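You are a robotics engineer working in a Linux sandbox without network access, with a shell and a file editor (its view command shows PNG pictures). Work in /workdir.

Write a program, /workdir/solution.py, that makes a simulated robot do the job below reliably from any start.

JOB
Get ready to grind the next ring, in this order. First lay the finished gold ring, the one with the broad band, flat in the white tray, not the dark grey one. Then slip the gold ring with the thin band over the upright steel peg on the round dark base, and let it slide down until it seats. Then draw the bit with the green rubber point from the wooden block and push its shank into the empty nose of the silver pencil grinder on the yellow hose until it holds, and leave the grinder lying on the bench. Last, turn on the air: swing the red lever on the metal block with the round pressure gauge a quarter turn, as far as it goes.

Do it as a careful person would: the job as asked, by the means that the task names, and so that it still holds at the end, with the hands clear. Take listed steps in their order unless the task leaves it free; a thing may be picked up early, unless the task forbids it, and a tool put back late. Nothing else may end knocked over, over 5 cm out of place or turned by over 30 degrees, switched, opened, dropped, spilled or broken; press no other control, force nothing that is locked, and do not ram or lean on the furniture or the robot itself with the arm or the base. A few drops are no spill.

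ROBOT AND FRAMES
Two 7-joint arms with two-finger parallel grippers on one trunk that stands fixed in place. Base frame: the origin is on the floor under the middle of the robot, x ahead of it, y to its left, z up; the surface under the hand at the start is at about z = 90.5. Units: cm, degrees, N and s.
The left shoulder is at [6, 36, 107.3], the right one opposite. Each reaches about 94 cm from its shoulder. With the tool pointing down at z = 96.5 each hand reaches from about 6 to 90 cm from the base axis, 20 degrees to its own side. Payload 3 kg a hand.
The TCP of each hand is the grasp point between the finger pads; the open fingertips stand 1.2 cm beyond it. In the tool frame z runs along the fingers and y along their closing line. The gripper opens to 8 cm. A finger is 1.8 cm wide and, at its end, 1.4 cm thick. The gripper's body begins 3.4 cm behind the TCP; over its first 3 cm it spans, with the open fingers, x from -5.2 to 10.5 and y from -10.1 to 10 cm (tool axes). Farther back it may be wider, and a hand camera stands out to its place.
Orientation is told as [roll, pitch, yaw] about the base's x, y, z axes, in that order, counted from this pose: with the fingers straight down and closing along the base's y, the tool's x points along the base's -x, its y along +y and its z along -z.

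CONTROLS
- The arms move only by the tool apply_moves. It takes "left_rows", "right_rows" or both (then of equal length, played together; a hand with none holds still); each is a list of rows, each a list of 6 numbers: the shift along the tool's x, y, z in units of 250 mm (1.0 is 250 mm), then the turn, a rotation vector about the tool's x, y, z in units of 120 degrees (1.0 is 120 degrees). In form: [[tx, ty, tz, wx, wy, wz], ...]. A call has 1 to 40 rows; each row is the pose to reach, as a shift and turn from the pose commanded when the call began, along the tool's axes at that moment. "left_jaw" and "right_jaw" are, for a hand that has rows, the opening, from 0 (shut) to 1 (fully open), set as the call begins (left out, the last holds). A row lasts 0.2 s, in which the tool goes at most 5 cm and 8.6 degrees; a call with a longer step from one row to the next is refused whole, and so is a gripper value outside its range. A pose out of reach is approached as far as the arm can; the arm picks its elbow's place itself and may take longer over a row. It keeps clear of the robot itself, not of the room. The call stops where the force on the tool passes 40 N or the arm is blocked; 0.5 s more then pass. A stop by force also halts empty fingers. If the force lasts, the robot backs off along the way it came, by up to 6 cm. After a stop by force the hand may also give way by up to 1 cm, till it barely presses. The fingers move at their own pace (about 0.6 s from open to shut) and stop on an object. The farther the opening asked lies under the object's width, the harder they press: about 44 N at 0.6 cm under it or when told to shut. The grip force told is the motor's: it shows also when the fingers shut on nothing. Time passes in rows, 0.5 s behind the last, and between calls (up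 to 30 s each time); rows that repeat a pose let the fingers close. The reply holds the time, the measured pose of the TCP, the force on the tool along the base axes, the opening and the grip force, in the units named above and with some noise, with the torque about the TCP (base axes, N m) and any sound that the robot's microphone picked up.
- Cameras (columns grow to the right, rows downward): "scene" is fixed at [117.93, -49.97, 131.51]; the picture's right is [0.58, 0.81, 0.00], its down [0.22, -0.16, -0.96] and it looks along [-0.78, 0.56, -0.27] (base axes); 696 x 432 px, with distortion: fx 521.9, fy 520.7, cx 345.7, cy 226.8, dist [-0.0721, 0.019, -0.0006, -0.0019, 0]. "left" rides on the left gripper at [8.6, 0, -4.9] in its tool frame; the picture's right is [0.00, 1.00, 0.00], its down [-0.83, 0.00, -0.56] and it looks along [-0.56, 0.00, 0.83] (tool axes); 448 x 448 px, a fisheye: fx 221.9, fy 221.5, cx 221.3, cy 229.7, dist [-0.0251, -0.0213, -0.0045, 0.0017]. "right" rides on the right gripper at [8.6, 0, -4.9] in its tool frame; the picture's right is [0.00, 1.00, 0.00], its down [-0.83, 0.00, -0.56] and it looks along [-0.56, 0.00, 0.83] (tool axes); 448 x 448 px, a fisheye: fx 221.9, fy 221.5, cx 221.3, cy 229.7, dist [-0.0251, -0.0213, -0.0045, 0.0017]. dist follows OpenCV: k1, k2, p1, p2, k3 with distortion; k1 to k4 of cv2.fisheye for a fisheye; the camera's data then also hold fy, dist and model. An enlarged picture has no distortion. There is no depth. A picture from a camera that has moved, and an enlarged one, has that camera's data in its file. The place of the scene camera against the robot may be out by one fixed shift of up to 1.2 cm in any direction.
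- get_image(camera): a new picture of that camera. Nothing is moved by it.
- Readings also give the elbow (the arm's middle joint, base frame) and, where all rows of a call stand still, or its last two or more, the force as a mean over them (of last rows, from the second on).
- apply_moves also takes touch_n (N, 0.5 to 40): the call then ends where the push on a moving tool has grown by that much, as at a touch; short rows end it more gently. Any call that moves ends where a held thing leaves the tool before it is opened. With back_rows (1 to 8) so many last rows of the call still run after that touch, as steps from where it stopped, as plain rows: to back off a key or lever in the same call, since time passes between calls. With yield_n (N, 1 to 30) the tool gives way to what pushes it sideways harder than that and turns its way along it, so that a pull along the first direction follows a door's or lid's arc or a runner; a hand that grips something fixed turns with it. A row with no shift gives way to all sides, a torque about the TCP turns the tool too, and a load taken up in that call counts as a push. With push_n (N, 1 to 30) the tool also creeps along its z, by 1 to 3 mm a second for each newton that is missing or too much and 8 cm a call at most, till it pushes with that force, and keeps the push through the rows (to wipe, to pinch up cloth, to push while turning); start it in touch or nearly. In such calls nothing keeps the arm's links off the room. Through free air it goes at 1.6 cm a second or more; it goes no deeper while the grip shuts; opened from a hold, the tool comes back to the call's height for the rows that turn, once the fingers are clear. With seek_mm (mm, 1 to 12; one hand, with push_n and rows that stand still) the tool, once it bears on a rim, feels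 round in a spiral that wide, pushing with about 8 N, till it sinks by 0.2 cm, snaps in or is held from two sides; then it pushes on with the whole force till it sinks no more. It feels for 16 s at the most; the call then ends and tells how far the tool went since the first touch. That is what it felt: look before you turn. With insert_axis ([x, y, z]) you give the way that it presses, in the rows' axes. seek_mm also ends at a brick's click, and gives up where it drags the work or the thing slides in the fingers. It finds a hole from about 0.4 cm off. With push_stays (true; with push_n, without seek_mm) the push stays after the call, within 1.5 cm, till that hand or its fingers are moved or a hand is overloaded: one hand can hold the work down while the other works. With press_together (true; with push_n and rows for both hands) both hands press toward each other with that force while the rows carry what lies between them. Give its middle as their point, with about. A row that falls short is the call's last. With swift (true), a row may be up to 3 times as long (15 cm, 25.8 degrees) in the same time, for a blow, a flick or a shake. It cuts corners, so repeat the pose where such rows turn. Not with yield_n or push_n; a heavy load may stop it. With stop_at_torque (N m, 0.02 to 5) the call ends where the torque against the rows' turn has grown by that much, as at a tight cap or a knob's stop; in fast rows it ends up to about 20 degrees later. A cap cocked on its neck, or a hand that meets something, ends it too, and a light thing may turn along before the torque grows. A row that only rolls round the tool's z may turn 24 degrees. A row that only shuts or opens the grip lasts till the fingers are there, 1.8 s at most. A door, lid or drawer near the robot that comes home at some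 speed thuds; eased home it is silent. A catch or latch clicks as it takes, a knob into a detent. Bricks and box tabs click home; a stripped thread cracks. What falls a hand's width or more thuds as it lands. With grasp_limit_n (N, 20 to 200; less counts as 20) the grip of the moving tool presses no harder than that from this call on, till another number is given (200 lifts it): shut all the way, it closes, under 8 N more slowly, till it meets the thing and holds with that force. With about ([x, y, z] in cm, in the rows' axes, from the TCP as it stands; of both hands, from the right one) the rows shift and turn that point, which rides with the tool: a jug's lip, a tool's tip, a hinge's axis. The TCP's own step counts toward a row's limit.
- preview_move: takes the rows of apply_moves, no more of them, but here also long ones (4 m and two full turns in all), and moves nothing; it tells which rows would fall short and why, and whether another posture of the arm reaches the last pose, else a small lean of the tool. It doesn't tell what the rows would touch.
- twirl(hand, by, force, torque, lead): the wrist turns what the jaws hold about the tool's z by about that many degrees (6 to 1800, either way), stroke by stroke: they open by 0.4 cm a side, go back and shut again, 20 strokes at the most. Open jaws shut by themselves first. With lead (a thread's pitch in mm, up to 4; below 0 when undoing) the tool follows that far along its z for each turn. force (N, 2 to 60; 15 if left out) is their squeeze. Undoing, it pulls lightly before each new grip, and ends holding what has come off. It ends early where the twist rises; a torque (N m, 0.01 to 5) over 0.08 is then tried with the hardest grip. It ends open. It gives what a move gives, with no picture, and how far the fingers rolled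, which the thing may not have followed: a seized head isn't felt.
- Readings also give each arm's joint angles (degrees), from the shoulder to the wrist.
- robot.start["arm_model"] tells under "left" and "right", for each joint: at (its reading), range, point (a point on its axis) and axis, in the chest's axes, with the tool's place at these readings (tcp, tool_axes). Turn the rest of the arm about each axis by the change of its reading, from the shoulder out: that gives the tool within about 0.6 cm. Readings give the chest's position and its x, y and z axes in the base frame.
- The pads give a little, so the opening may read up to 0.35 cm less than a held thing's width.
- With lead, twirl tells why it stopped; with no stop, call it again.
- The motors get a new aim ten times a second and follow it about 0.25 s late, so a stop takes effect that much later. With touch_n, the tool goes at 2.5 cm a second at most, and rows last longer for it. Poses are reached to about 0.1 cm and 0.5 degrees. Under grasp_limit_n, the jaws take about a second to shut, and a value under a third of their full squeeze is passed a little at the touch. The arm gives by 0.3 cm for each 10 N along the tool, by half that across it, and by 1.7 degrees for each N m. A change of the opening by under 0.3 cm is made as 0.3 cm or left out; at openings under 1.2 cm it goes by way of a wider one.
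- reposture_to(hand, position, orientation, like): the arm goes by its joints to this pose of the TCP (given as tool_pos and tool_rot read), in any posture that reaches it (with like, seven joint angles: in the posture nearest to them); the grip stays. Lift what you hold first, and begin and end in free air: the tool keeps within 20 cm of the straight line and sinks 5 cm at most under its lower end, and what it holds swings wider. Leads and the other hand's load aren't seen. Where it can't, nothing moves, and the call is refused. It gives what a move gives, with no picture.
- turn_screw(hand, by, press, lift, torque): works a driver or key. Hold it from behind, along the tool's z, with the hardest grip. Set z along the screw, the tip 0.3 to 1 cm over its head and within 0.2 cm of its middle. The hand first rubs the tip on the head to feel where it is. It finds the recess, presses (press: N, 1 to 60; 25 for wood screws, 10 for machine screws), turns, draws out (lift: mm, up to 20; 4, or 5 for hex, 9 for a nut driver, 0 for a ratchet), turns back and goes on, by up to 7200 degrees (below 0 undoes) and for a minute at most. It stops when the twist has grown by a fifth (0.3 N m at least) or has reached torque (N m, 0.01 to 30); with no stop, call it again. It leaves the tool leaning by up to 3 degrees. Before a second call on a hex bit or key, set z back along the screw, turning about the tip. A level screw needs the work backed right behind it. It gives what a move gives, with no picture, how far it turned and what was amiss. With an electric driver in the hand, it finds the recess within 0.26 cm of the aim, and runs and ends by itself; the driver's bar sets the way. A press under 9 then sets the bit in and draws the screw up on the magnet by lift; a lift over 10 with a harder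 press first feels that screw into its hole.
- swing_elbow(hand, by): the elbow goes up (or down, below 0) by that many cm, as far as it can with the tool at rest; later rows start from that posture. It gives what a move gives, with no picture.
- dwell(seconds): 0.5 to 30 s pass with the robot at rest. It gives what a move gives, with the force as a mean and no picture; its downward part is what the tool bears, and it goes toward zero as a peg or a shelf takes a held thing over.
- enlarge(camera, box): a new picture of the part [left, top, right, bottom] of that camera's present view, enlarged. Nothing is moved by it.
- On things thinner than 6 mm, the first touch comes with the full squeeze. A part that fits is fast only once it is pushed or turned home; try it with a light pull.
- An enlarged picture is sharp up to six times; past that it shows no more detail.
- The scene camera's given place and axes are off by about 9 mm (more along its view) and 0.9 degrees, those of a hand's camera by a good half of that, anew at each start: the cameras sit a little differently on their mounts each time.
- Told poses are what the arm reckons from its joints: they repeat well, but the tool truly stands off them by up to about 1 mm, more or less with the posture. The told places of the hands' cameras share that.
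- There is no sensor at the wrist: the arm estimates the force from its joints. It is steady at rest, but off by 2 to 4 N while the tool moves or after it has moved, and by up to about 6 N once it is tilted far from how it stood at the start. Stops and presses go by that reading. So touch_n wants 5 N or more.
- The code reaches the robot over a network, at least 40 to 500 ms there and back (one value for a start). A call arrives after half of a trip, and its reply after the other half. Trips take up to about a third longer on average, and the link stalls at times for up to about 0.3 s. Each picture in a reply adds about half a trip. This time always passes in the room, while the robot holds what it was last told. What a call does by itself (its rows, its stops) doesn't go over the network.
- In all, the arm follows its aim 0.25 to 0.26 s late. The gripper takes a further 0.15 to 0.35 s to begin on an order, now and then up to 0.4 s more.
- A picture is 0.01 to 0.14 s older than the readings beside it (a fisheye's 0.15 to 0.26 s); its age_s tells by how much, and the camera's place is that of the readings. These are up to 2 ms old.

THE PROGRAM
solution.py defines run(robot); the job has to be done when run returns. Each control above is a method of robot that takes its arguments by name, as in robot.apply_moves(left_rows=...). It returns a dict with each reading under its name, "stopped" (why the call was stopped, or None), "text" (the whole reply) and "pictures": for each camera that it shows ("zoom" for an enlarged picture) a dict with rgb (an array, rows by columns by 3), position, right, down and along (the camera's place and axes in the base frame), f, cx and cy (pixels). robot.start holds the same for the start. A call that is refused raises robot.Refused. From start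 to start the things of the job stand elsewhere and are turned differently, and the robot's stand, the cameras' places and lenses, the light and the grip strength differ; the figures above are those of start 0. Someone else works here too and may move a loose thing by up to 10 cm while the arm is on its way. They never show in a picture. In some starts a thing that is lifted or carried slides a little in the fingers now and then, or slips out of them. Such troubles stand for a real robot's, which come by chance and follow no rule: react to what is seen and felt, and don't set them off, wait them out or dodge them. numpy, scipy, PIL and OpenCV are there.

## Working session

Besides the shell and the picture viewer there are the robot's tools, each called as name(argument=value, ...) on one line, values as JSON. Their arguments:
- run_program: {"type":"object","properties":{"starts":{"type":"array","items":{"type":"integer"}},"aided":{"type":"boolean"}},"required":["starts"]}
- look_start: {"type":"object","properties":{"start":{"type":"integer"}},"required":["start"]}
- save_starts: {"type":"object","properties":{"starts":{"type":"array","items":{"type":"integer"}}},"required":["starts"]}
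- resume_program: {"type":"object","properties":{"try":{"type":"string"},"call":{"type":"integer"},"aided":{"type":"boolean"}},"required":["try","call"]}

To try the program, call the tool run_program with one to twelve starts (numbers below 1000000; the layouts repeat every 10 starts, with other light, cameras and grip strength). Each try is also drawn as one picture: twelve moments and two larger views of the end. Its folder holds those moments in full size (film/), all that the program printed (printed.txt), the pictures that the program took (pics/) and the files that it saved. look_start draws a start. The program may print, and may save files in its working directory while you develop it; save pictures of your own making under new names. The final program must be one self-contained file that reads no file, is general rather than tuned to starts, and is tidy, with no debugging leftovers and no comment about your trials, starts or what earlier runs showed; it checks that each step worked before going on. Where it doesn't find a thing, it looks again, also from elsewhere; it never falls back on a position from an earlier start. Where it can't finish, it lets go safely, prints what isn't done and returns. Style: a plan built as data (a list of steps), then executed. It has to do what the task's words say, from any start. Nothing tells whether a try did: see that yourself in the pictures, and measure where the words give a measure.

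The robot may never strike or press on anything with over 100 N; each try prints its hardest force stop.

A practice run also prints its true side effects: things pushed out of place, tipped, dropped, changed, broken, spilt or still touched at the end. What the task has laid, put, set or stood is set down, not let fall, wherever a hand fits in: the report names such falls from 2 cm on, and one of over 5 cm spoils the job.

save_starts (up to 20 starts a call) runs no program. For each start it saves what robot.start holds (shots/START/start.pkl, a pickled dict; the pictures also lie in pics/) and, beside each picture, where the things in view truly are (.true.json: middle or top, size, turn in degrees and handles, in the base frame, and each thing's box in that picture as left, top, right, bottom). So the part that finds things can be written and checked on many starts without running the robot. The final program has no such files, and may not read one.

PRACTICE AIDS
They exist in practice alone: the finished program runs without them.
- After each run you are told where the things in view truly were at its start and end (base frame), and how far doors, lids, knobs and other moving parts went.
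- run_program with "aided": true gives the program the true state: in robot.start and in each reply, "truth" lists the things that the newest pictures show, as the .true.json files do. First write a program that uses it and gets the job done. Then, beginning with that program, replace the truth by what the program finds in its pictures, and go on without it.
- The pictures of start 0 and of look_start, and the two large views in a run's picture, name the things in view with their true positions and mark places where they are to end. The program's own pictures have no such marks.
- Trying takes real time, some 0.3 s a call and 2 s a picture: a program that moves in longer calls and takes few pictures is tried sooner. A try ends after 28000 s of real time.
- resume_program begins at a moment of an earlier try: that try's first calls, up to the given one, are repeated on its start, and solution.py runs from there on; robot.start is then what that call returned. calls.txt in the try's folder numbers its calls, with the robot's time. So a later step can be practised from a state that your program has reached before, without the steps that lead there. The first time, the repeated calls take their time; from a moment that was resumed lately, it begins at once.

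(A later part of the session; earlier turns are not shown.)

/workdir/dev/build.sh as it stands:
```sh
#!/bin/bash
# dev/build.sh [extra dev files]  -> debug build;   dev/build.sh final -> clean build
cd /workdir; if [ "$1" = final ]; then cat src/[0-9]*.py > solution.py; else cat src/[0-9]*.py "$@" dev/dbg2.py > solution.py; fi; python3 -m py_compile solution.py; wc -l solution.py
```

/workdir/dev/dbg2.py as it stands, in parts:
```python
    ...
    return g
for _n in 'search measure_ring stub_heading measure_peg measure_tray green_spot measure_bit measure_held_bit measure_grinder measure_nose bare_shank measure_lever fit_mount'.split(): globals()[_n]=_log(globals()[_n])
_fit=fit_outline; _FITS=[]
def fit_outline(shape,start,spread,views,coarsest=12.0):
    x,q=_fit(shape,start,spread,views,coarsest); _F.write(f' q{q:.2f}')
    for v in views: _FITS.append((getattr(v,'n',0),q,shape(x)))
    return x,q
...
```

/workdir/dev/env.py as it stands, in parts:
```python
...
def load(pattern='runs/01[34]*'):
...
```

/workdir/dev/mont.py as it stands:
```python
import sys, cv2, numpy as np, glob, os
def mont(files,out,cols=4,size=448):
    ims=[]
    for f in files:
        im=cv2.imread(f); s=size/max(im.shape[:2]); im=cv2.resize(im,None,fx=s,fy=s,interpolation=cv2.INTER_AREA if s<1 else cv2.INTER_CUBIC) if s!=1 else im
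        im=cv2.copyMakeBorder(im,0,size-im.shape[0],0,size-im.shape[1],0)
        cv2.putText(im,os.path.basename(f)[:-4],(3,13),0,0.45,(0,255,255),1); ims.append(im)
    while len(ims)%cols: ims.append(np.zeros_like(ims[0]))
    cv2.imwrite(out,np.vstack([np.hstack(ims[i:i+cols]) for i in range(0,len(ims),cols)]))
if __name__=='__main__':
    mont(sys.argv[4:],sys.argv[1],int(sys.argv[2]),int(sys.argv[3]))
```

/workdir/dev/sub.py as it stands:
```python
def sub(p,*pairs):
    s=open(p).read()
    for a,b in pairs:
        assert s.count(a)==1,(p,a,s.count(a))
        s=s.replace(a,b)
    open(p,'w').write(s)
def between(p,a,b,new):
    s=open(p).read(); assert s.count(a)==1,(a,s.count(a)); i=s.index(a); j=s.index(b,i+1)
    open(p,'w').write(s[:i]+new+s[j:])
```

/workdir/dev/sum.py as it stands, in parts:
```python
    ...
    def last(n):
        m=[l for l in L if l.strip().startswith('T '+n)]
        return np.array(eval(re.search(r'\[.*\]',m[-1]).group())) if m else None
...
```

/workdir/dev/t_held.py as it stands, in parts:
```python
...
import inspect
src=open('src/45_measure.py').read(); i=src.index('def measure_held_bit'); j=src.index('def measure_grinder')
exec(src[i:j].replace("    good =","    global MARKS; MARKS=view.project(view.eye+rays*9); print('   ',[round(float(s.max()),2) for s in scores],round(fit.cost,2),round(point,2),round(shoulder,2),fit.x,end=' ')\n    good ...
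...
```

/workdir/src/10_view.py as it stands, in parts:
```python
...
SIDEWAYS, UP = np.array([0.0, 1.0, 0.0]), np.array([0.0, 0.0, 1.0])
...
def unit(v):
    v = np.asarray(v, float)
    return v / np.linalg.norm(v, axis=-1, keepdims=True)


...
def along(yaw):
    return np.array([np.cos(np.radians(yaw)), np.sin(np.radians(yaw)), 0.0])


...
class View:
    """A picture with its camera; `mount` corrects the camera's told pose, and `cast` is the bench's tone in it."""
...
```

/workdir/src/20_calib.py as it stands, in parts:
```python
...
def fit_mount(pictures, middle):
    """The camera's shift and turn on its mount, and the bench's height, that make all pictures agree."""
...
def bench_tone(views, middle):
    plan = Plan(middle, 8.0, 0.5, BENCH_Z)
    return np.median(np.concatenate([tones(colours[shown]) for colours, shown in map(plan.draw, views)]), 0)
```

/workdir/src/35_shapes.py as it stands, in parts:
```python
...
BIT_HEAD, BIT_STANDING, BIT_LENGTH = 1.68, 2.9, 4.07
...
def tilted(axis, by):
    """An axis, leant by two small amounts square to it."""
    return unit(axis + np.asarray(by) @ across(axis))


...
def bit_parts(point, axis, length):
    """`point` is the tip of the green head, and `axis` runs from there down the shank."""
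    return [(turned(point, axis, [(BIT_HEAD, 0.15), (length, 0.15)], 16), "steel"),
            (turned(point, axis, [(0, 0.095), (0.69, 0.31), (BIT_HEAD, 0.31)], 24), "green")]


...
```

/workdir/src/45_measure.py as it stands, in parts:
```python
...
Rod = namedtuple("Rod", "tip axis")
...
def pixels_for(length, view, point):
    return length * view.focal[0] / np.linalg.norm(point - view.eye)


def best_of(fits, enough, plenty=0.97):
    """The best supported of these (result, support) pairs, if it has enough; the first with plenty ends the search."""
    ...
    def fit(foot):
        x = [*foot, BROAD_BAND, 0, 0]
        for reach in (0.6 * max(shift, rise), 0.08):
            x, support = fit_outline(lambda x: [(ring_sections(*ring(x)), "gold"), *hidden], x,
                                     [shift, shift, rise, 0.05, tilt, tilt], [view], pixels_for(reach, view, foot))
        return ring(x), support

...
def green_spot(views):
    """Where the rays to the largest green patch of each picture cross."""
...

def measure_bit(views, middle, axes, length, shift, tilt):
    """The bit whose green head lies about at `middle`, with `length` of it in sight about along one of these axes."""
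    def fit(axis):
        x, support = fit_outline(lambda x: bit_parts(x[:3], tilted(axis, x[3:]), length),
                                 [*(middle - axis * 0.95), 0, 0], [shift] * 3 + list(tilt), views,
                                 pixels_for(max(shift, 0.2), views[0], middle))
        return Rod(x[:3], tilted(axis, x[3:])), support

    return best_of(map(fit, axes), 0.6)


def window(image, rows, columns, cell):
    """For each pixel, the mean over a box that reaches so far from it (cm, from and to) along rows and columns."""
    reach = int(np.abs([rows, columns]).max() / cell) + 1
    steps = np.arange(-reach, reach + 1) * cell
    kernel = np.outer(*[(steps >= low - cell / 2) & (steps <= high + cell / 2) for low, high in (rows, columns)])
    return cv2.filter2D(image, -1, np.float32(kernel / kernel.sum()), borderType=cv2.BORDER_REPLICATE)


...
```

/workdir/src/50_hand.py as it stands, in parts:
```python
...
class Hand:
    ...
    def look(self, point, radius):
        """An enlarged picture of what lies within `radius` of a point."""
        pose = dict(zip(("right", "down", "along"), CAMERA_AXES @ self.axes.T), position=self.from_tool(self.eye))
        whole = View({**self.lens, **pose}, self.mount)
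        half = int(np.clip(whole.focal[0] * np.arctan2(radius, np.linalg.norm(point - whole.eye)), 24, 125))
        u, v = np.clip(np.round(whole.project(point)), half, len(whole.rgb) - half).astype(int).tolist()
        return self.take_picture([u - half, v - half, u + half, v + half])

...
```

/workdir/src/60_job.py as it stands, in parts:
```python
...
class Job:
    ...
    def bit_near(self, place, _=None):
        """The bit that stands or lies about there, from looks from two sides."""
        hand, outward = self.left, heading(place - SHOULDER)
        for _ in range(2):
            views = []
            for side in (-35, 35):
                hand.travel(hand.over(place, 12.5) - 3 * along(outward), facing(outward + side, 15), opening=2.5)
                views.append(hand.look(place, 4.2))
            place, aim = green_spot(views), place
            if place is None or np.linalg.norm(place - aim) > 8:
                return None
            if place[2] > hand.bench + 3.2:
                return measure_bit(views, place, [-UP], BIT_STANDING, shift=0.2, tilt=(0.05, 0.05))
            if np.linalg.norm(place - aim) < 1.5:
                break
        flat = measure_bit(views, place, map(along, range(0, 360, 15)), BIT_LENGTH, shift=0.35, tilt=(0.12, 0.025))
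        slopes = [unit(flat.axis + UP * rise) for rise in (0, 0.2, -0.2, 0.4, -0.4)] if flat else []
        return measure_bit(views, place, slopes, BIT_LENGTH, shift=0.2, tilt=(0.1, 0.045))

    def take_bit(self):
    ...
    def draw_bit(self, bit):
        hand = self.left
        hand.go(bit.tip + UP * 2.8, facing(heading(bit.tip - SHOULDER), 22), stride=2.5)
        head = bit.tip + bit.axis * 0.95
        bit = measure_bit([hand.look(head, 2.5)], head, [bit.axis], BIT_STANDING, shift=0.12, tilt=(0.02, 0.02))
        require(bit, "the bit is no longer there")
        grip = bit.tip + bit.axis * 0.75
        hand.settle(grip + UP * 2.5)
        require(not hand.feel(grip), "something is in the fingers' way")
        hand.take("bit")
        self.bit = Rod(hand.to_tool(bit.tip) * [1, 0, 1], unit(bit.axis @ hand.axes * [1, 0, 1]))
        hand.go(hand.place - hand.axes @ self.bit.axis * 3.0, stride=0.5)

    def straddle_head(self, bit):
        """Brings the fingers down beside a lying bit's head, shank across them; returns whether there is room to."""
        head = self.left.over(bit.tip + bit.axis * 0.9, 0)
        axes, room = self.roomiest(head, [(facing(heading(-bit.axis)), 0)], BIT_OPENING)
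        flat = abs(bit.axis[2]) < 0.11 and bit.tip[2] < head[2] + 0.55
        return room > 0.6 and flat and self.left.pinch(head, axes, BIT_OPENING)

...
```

```bash
cd /workdir; cat > dev/t_flat.py <<'EOF'
import glob,json,sys,cv2,pickle,numpy as np
sys.path.insert(0,'.'); import solution as S; from solution import *
from multiprocessing import Pool
np.set_printoptions(precision=2,suppress=True)
_b=S.best_of; last=[0]
def bo(fits,enough,plenty=.97):
    best,most=None,enough
    for r,s in fits:
        if s>most: best,most=r,s
        if most>plenty: break
    last[0]=most; return best
S.best_of=bo
cases=[]
d='runs/035_start80'
calls=[l.split() for l in open(d+'/calls.txt')]; e=[int(c[0]) for c in calls if c[3]=='enlarge']
z=sorted(glob.glob(d+'/pics/*_zoom.png')); m=dict(zip(e,z))
def pic(f):
    p=json.load(open(f[:-4]+'.json')); p['rgb']=cv2.imread(f)[...,::-1].copy(); return p
P=[pic(f) for f in z[:7]]; spot=np.array([53,21,90.5]); mount,bench=fit_mount(P,spot); cast=bench_tone([View(p,mount) for p in P],spot)
for a,b in ((155,157),(181,183),(200,202),(218,220),(233,235),(251,253)): cases.append((f'80:{a}',[View(pic(m[n]),mount,cast) for n in (a,b)],None))
for d in sorted(glob.glob('runs/02[89]*')+glob.glob('runs/03[0-4]*')):
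    try: V,_=pickle.load(open(d+'/views.pkl','rb'))
    except Exception: continue
    L=open(d+'/dbg.txt').read().split('\n'); ns=[]; seen=set()
    for i,l in enumerate(L):
        if ' enlarge ' in l: ns.append(int(l.split()[0]))
        if 'green_spot' in l and 'None' not in l and 'measure_bit' in L[i+1]:
            views=[View(V[n]['pic'],V[n]['mount'],V[n]['cast']) for n in ns[-2:]]; p=green_spot(views)
            k=tuple(np.round(p[:2]/1.5))
            if p[2]<93.5 and k not in seen: seen.add(k); cases.append((d[5:8]+d[-2:]+f':{ns[-1]}',views,V[ns[-1]].get('truth',{}).get('green rubber point')))
def one(c):
    n,views,t=c; place=green_spot(views)
    flat=measure_bit(views,place,[unit(along(y)-UP*.06) for y in range(0,360,15)],BIT_LENGTH,shift=.35,tilt=(.12,.025)); q1=last[0]
    slopes=[unit(flat.axis+UP*r) for r in (0,.2,-.2,.4,-.4)] if flat else []
    bit=measure_bit(views,place,slopes,BIT_LENGTH,shift=.2,tilt=(.1,.045)); q2=last[0]
    f=lambda b:'None' if b is None else f'{b.tip+b.axis*2.035} {b.axis[2]:.2f}'
    return f'{n} {t} flat {f(flat)} q{q1:.2f} | {f(bit)} q{q2:.2f}'
with Pool(4) as p: print('\n'.join(p.map(one,cases)))
EOF
OMP_NUM_THREADS=1 python3 dev/t_flat.py
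```

```text
80:155 None flat [52.93 32.43 90.86] 0.01 q0.96 | [52.95 32.42 90.84] 0.00 q0.96
80:181 None flat [44.19 33.25 90.78] -0.03 q1.00 | [44.19 33.25 90.78] -0.02 q0.99
80:200 None flat [55.31  9.17 90.66] -0.11 q0.91 | [55.31  9.17 90.65] -0.11 q0.91
80:218 None flat [55.42  9.17 90.49] -0.10 q0.86 | [55.42  9.16 90.48] -0.14 q0.87
80:233 None flat [51.31 26.18 90.63] -0.02 q0.88 | [51.12 26.24 90.83] 0.34 q0.82
80:251 None flat [51.29 26.23 90.56] -0.09 q0.92 | [51.29 26.36 90.55] -0.10 q0.90
02854:85 None flat [74.05  9.26 90.78] -0.02 q1.00 | [74.02  9.24 90.82] 0.02 q0.98
02854:115 None flat [67.05 11.33 90.83] 0.00 q0.99 | [67.06 11.33 90.83] 0.01 q1.00
02854:130 None flat [51.4   8.97 90.72] -0.05 q0.95 | [51.4   8.98 90.72] -0.05 q0.95
02854:181 None flat [42.03 54.92 90.81] -0.04 q1.00 | [42.   54.93 90.85] -0.00 q0.99
02854:196 None flat [52.68 26.98 90.62] -0.06 q0.97 | [52.64 27.01 90.68] -0.04 q0.98
02856:80 None flat [71.1  10.23 90.8 ] -0.06 q0.96 | [71.18 10.22 90.69] -0.15 q0.98
02857:83 None flat [66.78 15.72 90.99] -0.01 q0.86 | [66.53 15.77 91.39] 0.42 q0.97
02858:85 None flat [69.9  11.52 90.81] -0.02 q0.97 | [69.89 11.52 90.83] -0.01 q0.97
02860:82 None flat [66.94  8.02 90.59] -0.09 q0.90 | [66.94  8.03 90.59] -0.08 q0.89
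02862:80 None flat [70.7   3.54 90.87] -0.02 q0.98 | [70.7   3.55 90.87] -0.01 q0.98
02862:112 None flat [58.13 15.04 90.7 ] -0.05 q0.95 | [58.14 15.04 90.68] -0.07 q0.95
03056:83 ([73.8, 16.6, 90.8], 90) flat [73.8  16.7  90.87] -0.01 q0.98 | [73.79 16.7  90.89] -0.00 q0.98
03057:84 ([61.7, 7.9, 90.8], 90) flat [61.69  7.89 90.76] -0.01 q0.97 | [61.69  7.89 90.76] -0.01 q0.96
03057:116 ([45.9, 8.0, 90.8], 90) flat [45.92  8.04 90.76] -0.04 q0.98 | [45.91  8.04 90.78] -0.01 q0.98
03057:276 ([37.5, 31.8, 90.8], 90) flat [37.52 31.79 90.76] -0.02 q0.93 | [37.53 31.8  90.76] -0.01 q0.93
03057:291 ([45.7, 6.9, 90.8], 90) flat [45.78  6.85 90.7 ] -0.01 q1.00 | [45.77  6.85 90.71] -0.01 q1.00
03057:317 ([49.4, -3.2, 90.8], 90) flat [49.36 -3.2  90.75] -0.04 q0.98 | [49.36 -3.2  90.76] -0.04 q0.97
03057:345 ([45.3, 6.7, 90.8], 90) flat [45.31  6.72 90.69] -0.07 q0.97 | [45.31  6.71 90.69] -0.07 q0.96
03057:422 ([45.3, 5.9, 90.8], 90) flat [45.36  5.82 90.7 ] -0.07 q0.97 | [45.33  5.82 90.8 ] -0.00 q0.98
03057:496 ([65.8, -5.6, 91.6], 91) flat [65.86 -5.58 91.67] 0.02 q0.78 | [65.87 -5.57 91.73] 0.06 q0.85
03057:544 ([55.7, 12.8, 91.1], 97) flat [55.81 12.82 90.84] -0.01 q0.91 | [55.62 12.88 91.21] 0.26 q0.91
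03057:579 ([44.0, 8.7, 91.1], 97) flat [44.09  8.74 90.9 ] 0.03 q0.91 | [44.01  8.75 91.1 ] 0.19 q0.91
03058:85 ([60.9, 7.3, 90.8], 90) flat [60.89  7.38 90.85] -0.06 q0.98 | [60.88  7.38 90.93] -0.01 q0.99
03058:239 ([66.2, -21.7, 90.8], 90) flat [ 66.2  -21.58  90.86] -0.05 q0.88 | [ 66.1  -21.29  91.33] 0.26 q0.89
03156:82 ([72.6, 16.2, 90.8], 90) flat [72.62 16.23 90.78] -0.03 q0.96 | [72.6  16.22 90.82] -0.00 q0.96
03157:84 ([63.0, 9.3, 90.8], 90) flat [63.03  9.3  90.77] -0.06 q0.98 | [63.02  9.3  90.77] -0.05 q0.98
03157:124 ([46.6, 8.0, 90.8], 90) flat [46.66  7.95 90.6 ] -0.08 q0.86 | [46.61  7.96 90.73] 0.01 q0.88
03158:84 ([63.3, 7.6, 90.8], 90) flat [63.26  7.7  90.85] -0.01 q0.97 | [63.33  7.66 90.82] -0.00 q1.00
03158:123 ([52.5, 9.4, 90.8], 90) flat [52.48  9.42 90.83] -0.01 q1.00 | [52.48  9.42 90.84] -0.01 q1.00
03158:151 ([50.1, 3.8, 91.0], 90) flat [50.22  3.85 90.97] -0.07 q0.97 | [50.18  3.87 91.03] -0.03 q0.98
03158:175 ([53.7, 12.9, 90.8], 90) flat [53.78 12.95 90.84] -0.02 q0.96 | [53.79 12.94 90.84] -0.01 q0.96
03256:54 ([71.0, 10.2, 90.8], 90) flat [70.97 10.26 90.85] -0.02 q0.98 | [70.87 10.31 91.07] 0.13 q0.97
03256:252 ([71.0, 10.2, 90.8], 90) flat [71.   10.3  90.78] -0.03 q0.98 | [71.05 10.28 90.79] -0.03 q0.99
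03470:138 ([54.4, 31.8, 90.8], 90) flat [54.45 31.77 90.77] -0.04 q0.97 | [54.44 31.75 90.81] -0.01 q0.98
```

```bash
cd /workdir; python3 - <<'EOF'
exec(open('dev/sub.py').read())
between('src/45_measure.py','def measure_bit(views, middle, axes, length, shift, tilt):','def window(image','''def fit_bit(views, middle, axis, length, shift, tilt):
    """The bit whose green head lies about at `middle`, with `length` of it in sight about along this axis."""
    x, support = fit_outline(lambda x: bit_parts(x[:3], tilted(axis, x[3:]), length), [*(middle - axis * 0.95), 0, 0],
                             [shift] * 3 + list(tilt), views, pixels_for(max(shift, 0.2), views[0], middle))
    return Rod(x[:3], tilted(axis, x[3:])), support


def measure_standing_bit(views, middle, axis, shift, tilt):
    return best_of([fit_bit(views, middle, axis, BIT_STANDING, shift, (tilt, tilt))], 0.6)


def measure_fallen_bit(views, middle):
    """It counts as lying flat unless a slope fits clearly better."""
    flat, support = max((fit_bit(views, middle, along(yaw), BIT_LENGTH, 0.35, (0.12, 0.025))
                         for yaw in range(0, 360, 15)), key=lambda fit: fit[1])
    sloping = [fit_bit(views, middle, unit(flat.axis + UP * rise), BIT_LENGTH, 0.2, (0.1, 0.045))
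               for rise in (0.2, -0.2, 0.4, -0.4)]
    return best_of([(flat, support + 0.05), *sloping], 0.65)


''')
sub('src/60_job.py',
("measure_bit(views, place, [-UP], BIT_STANDING, shift=0.2, tilt=(0.05, 0.05))","measure_standing_bit(views, place, -UP, shift=0.2, tilt=0.05)"),
('''        flat = measure_bit(views, place, map(along, range(0, 360, 15)), BIT_LENGTH, shift=0.35, tilt=(0.12, 0.025))
        slopes = [unit(flat.axis + UP * rise) for rise in (0, 0.2, -0.2, 0.4, -0.4)] if flat else []
        return measure_bit(views, place, slopes, BIT_LENGTH, shift=0.2, tilt=(0.1, 0.045))
''','''        return measure_fallen_bit(views, place)
'''),
("measure_bit([hand.look(head, 2.5)], head, [bit.axis], BIT_STANDING, shift=0.12, tilt=(0.02, 0.02))","measure_standing_bit([hand.look(head, 2.5)], head, bit.axis, shift=0.12, tilt=0.02)"),
("abs(bit.axis[2]) < 0.11 and bit.tip[2] < head[2] + 0.55","abs(bit.axis[2]) < 0.14 and bit.tip[2] < head[2] + 0.6"))
sub('dev/dbg2.py',("green_spot measure_bit ","green_spot measure_standing_bit measure_fallen_bit "))
s=open('dev/t_flat.py').read(); i=s.index("    flat=measure_bit"); j=s.index("    f=lambda")
s=s[:i]+"    t0=time.process_time(); bit=measure_fallen_bit(views,place); q2=last[0]; t0=time.process_time()-t0\n"+s[j:]
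s=s.replace("flat {f(flat)} q{q1:.2f} | {f(bit)} q{q2:.2f}'","{f(bit)} tipz {bit and bit.tip[2]:.2f} q{q2:.2f} {t0:.0f}s'").replace("import glob,","import time,glob,").replace("'measure_bit' in L[i+1]","'_bit' in L[i+1]")
open('dev/t_flat.py','w').write(s)
EOF
dev/build.sh final; OMP_NUM_THREADS=1 python3 dev/t_flat.py
```

```text
1561 solution.py
80:155 None [52.93 32.44 90.87] 0.02 tipz 90.82 q1.01 2s
80:181 None [44.18 33.25 90.79] -0.01 tipz 90.82 q1.05 2s
80:200 None [55.23  9.19 90.82] -0.01 tipz 90.83 q0.98 2s
80:218 None [55.33  9.2  90.66] -0.03 tipz 90.71 q0.95 2s
80:233 None [51.3  26.17 90.65] 0.01 tipz 90.63 q0.93 2s
80:251 None [51.08 26.33 90.9 ] 0.04 tipz 90.82 q1.01 2s
02854:85 None [74.03  9.24 90.82] 0.01 tipz 90.80 q1.03 2s
02854:115 None [67.06 11.32 90.83] 0.01 tipz 90.81 q1.05 2s
02854:130 None [51.39  8.97 90.73] -0.04 tipz 90.81 q1.01 2s
02854:181 None [42.   54.93 90.85] -0.00 tipz 90.86 q1.05 2s
02854:196 None [52.64 27.01 90.68] -0.03 tipz 90.74 q1.03 2s
02856:80 None [71.   10.27 90.86] -0.02 tipz 90.89 q1.03 2s
02857:83 None [66.53 15.76 91.39] 0.42 tipz 90.54 q0.98 2s
02858:85 None [69.89 11.52 90.83] -0.01 tipz 90.85 q1.02 2s
02860:82 None [66.93  8.02 90.59] -0.08 tipz 90.75 q0.94 2s
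02862:80 None [70.69  3.56 90.9 ] -0.01 tipz 90.92 q1.03 2s
02862:112 None [58.11 15.04 90.73] -0.03 tipz 90.79 q1.00 2s
03056:83 ([73.8, 16.6, 90.8], 90) [73.78 16.7  90.9 ] 0.00 tipz 90.89 q1.03 2s
03057:84 ([61.7, 7.9, 90.8], 90) [61.69  7.88 90.76] -0.01 tipz 90.78 q1.01 2s
03057:116 ([45.9, 8.0, 90.8], 90) [45.92  8.03 90.77] -0.01 tipz 90.79 q1.03 2s
03057:276 ([37.5, 31.8, 90.8], 90) [37.53 31.79 90.76] -0.01 tipz 90.79 q0.98 2s
03057:291 ([45.7, 6.9, 90.8], 90) [45.77  6.85 90.72] -0.01 tipz 90.73 q1.05 2s
03057:317 ([49.4, -3.2, 90.8], 90) [49.34 -3.18 90.78] -0.02 tipz 90.82 q1.03 2s
03057:345 ([45.3, 6.7, 90.8], 90) [45.31  6.71 90.69] -0.06 tipz 90.82 q1.01 2s
03057:422 ([45.3, 5.9, 90.8], 90) [45.33  5.81 90.79] 0.01 tipz 90.78 q1.03 2s
03057:496 ([65.8, -5.6, 91.6], 91) [65.88 -5.53 91.77] 0.09 tipz 91.58 q0.86 2s
03057:544 ([55.7, 12.8, 91.1], 97) [55.74 12.82 90.98] 0.08 tipz 90.82 q0.95 2s
03057:579 ([44.0, 8.7, 91.1], 97) [44.05  8.73 91.  ] 0.09 tipz 90.80 q0.96 2s
03058:85 ([60.9, 7.3, 90.8], 90) [60.87  7.38 90.94] -0.00 tipz 90.94 q1.04 2s
03058:239 ([66.2, -21.7, 90.8], 90) [ 66.18 -21.54  90.93] -0.01 tipz 90.95 q0.94 2s
03156:82 ([72.6, 16.2, 90.8], 90) [72.59 16.22 90.82] -0.00 tipz 90.83 q1.01 2s
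03157:84 ([63.0, 9.3, 90.8], 90) [63.02  9.3  90.78] -0.03 tipz 90.85 q1.03 2s
03157:124 ([46.6, 8.0, 90.8], 90) [46.61  7.96 90.72] 0.02 tipz 90.68 q0.94 2s
03158:84 ([63.3, 7.6, 90.8], 90) [63.32  7.66 90.83] -0.00 tipz 90.84 q1.05 2s
03158:123 ([52.5, 9.4, 90.8], 90) [52.48  9.42 90.83] -0.01 tipz 90.84 q1.05 2s
03158:151 ([50.1, 3.8, 91.0], 90) [50.16  3.87 91.06] -0.01 tipz 91.08 q1.03 2s
03158:175 ([53.7, 12.9, 90.8], 90) [53.78 12.94 90.85] -0.01 tipz 90.87 q1.01 2s
03256:54 ([71.0, 10.2, 90.8], 90) [70.91 10.28 90.95] 0.04 tipz 90.86 q1.02 2s
03256:252 ([71.0, 10.2, 90.8], 90) [71.06 10.28 90.78] -0.03 tipz 90.85 q1.04 2s
03470:138 ([54.4, 31.8, 90.8], 90) [54.43 31.75 90.82] -0.00 tipz 90.82 q1.03 2s
```

```bash
cd /workdir && ls && wc -l solution.py && md5sum solution.py && cat dev/ends.sh
```

```text
__pycache__
dev
pics
runs
shots
solution.py
src
start0
v
1561 solution.py
431cdf61203f6c514b5e4a3d6bfadefc  solution.py
#!/bin/bash
# dev/ends.sh 035 : the look at the lying grinder's bit (3rd last zoom) of each try -> v/a.png
cd /workdir; rm -rf v/e; mkdir -p v/e; for d in runs/$1_start*; do python3 - $d <<'PY'
import sys,glob,json,shutil,cv2,numpy as np
d=sys.argv[1]; z=sorted(glob.glob(d+'/pics/*_zoom.png'))[-6:]
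def g(f):
    i=cv2.imread(f).astype(int); return ((i[...,1]>i[...,2]+25)&(i[...,1]>i[...,0]+10)).mean()
shutil.copy(max(z[-5:],key=g),'v/e/'+d.split('_')[-1]+'.png')
PY
done; python3 dev/mont.py v/a.png ${2:-5} ${3:-250} v/e/*.png
```

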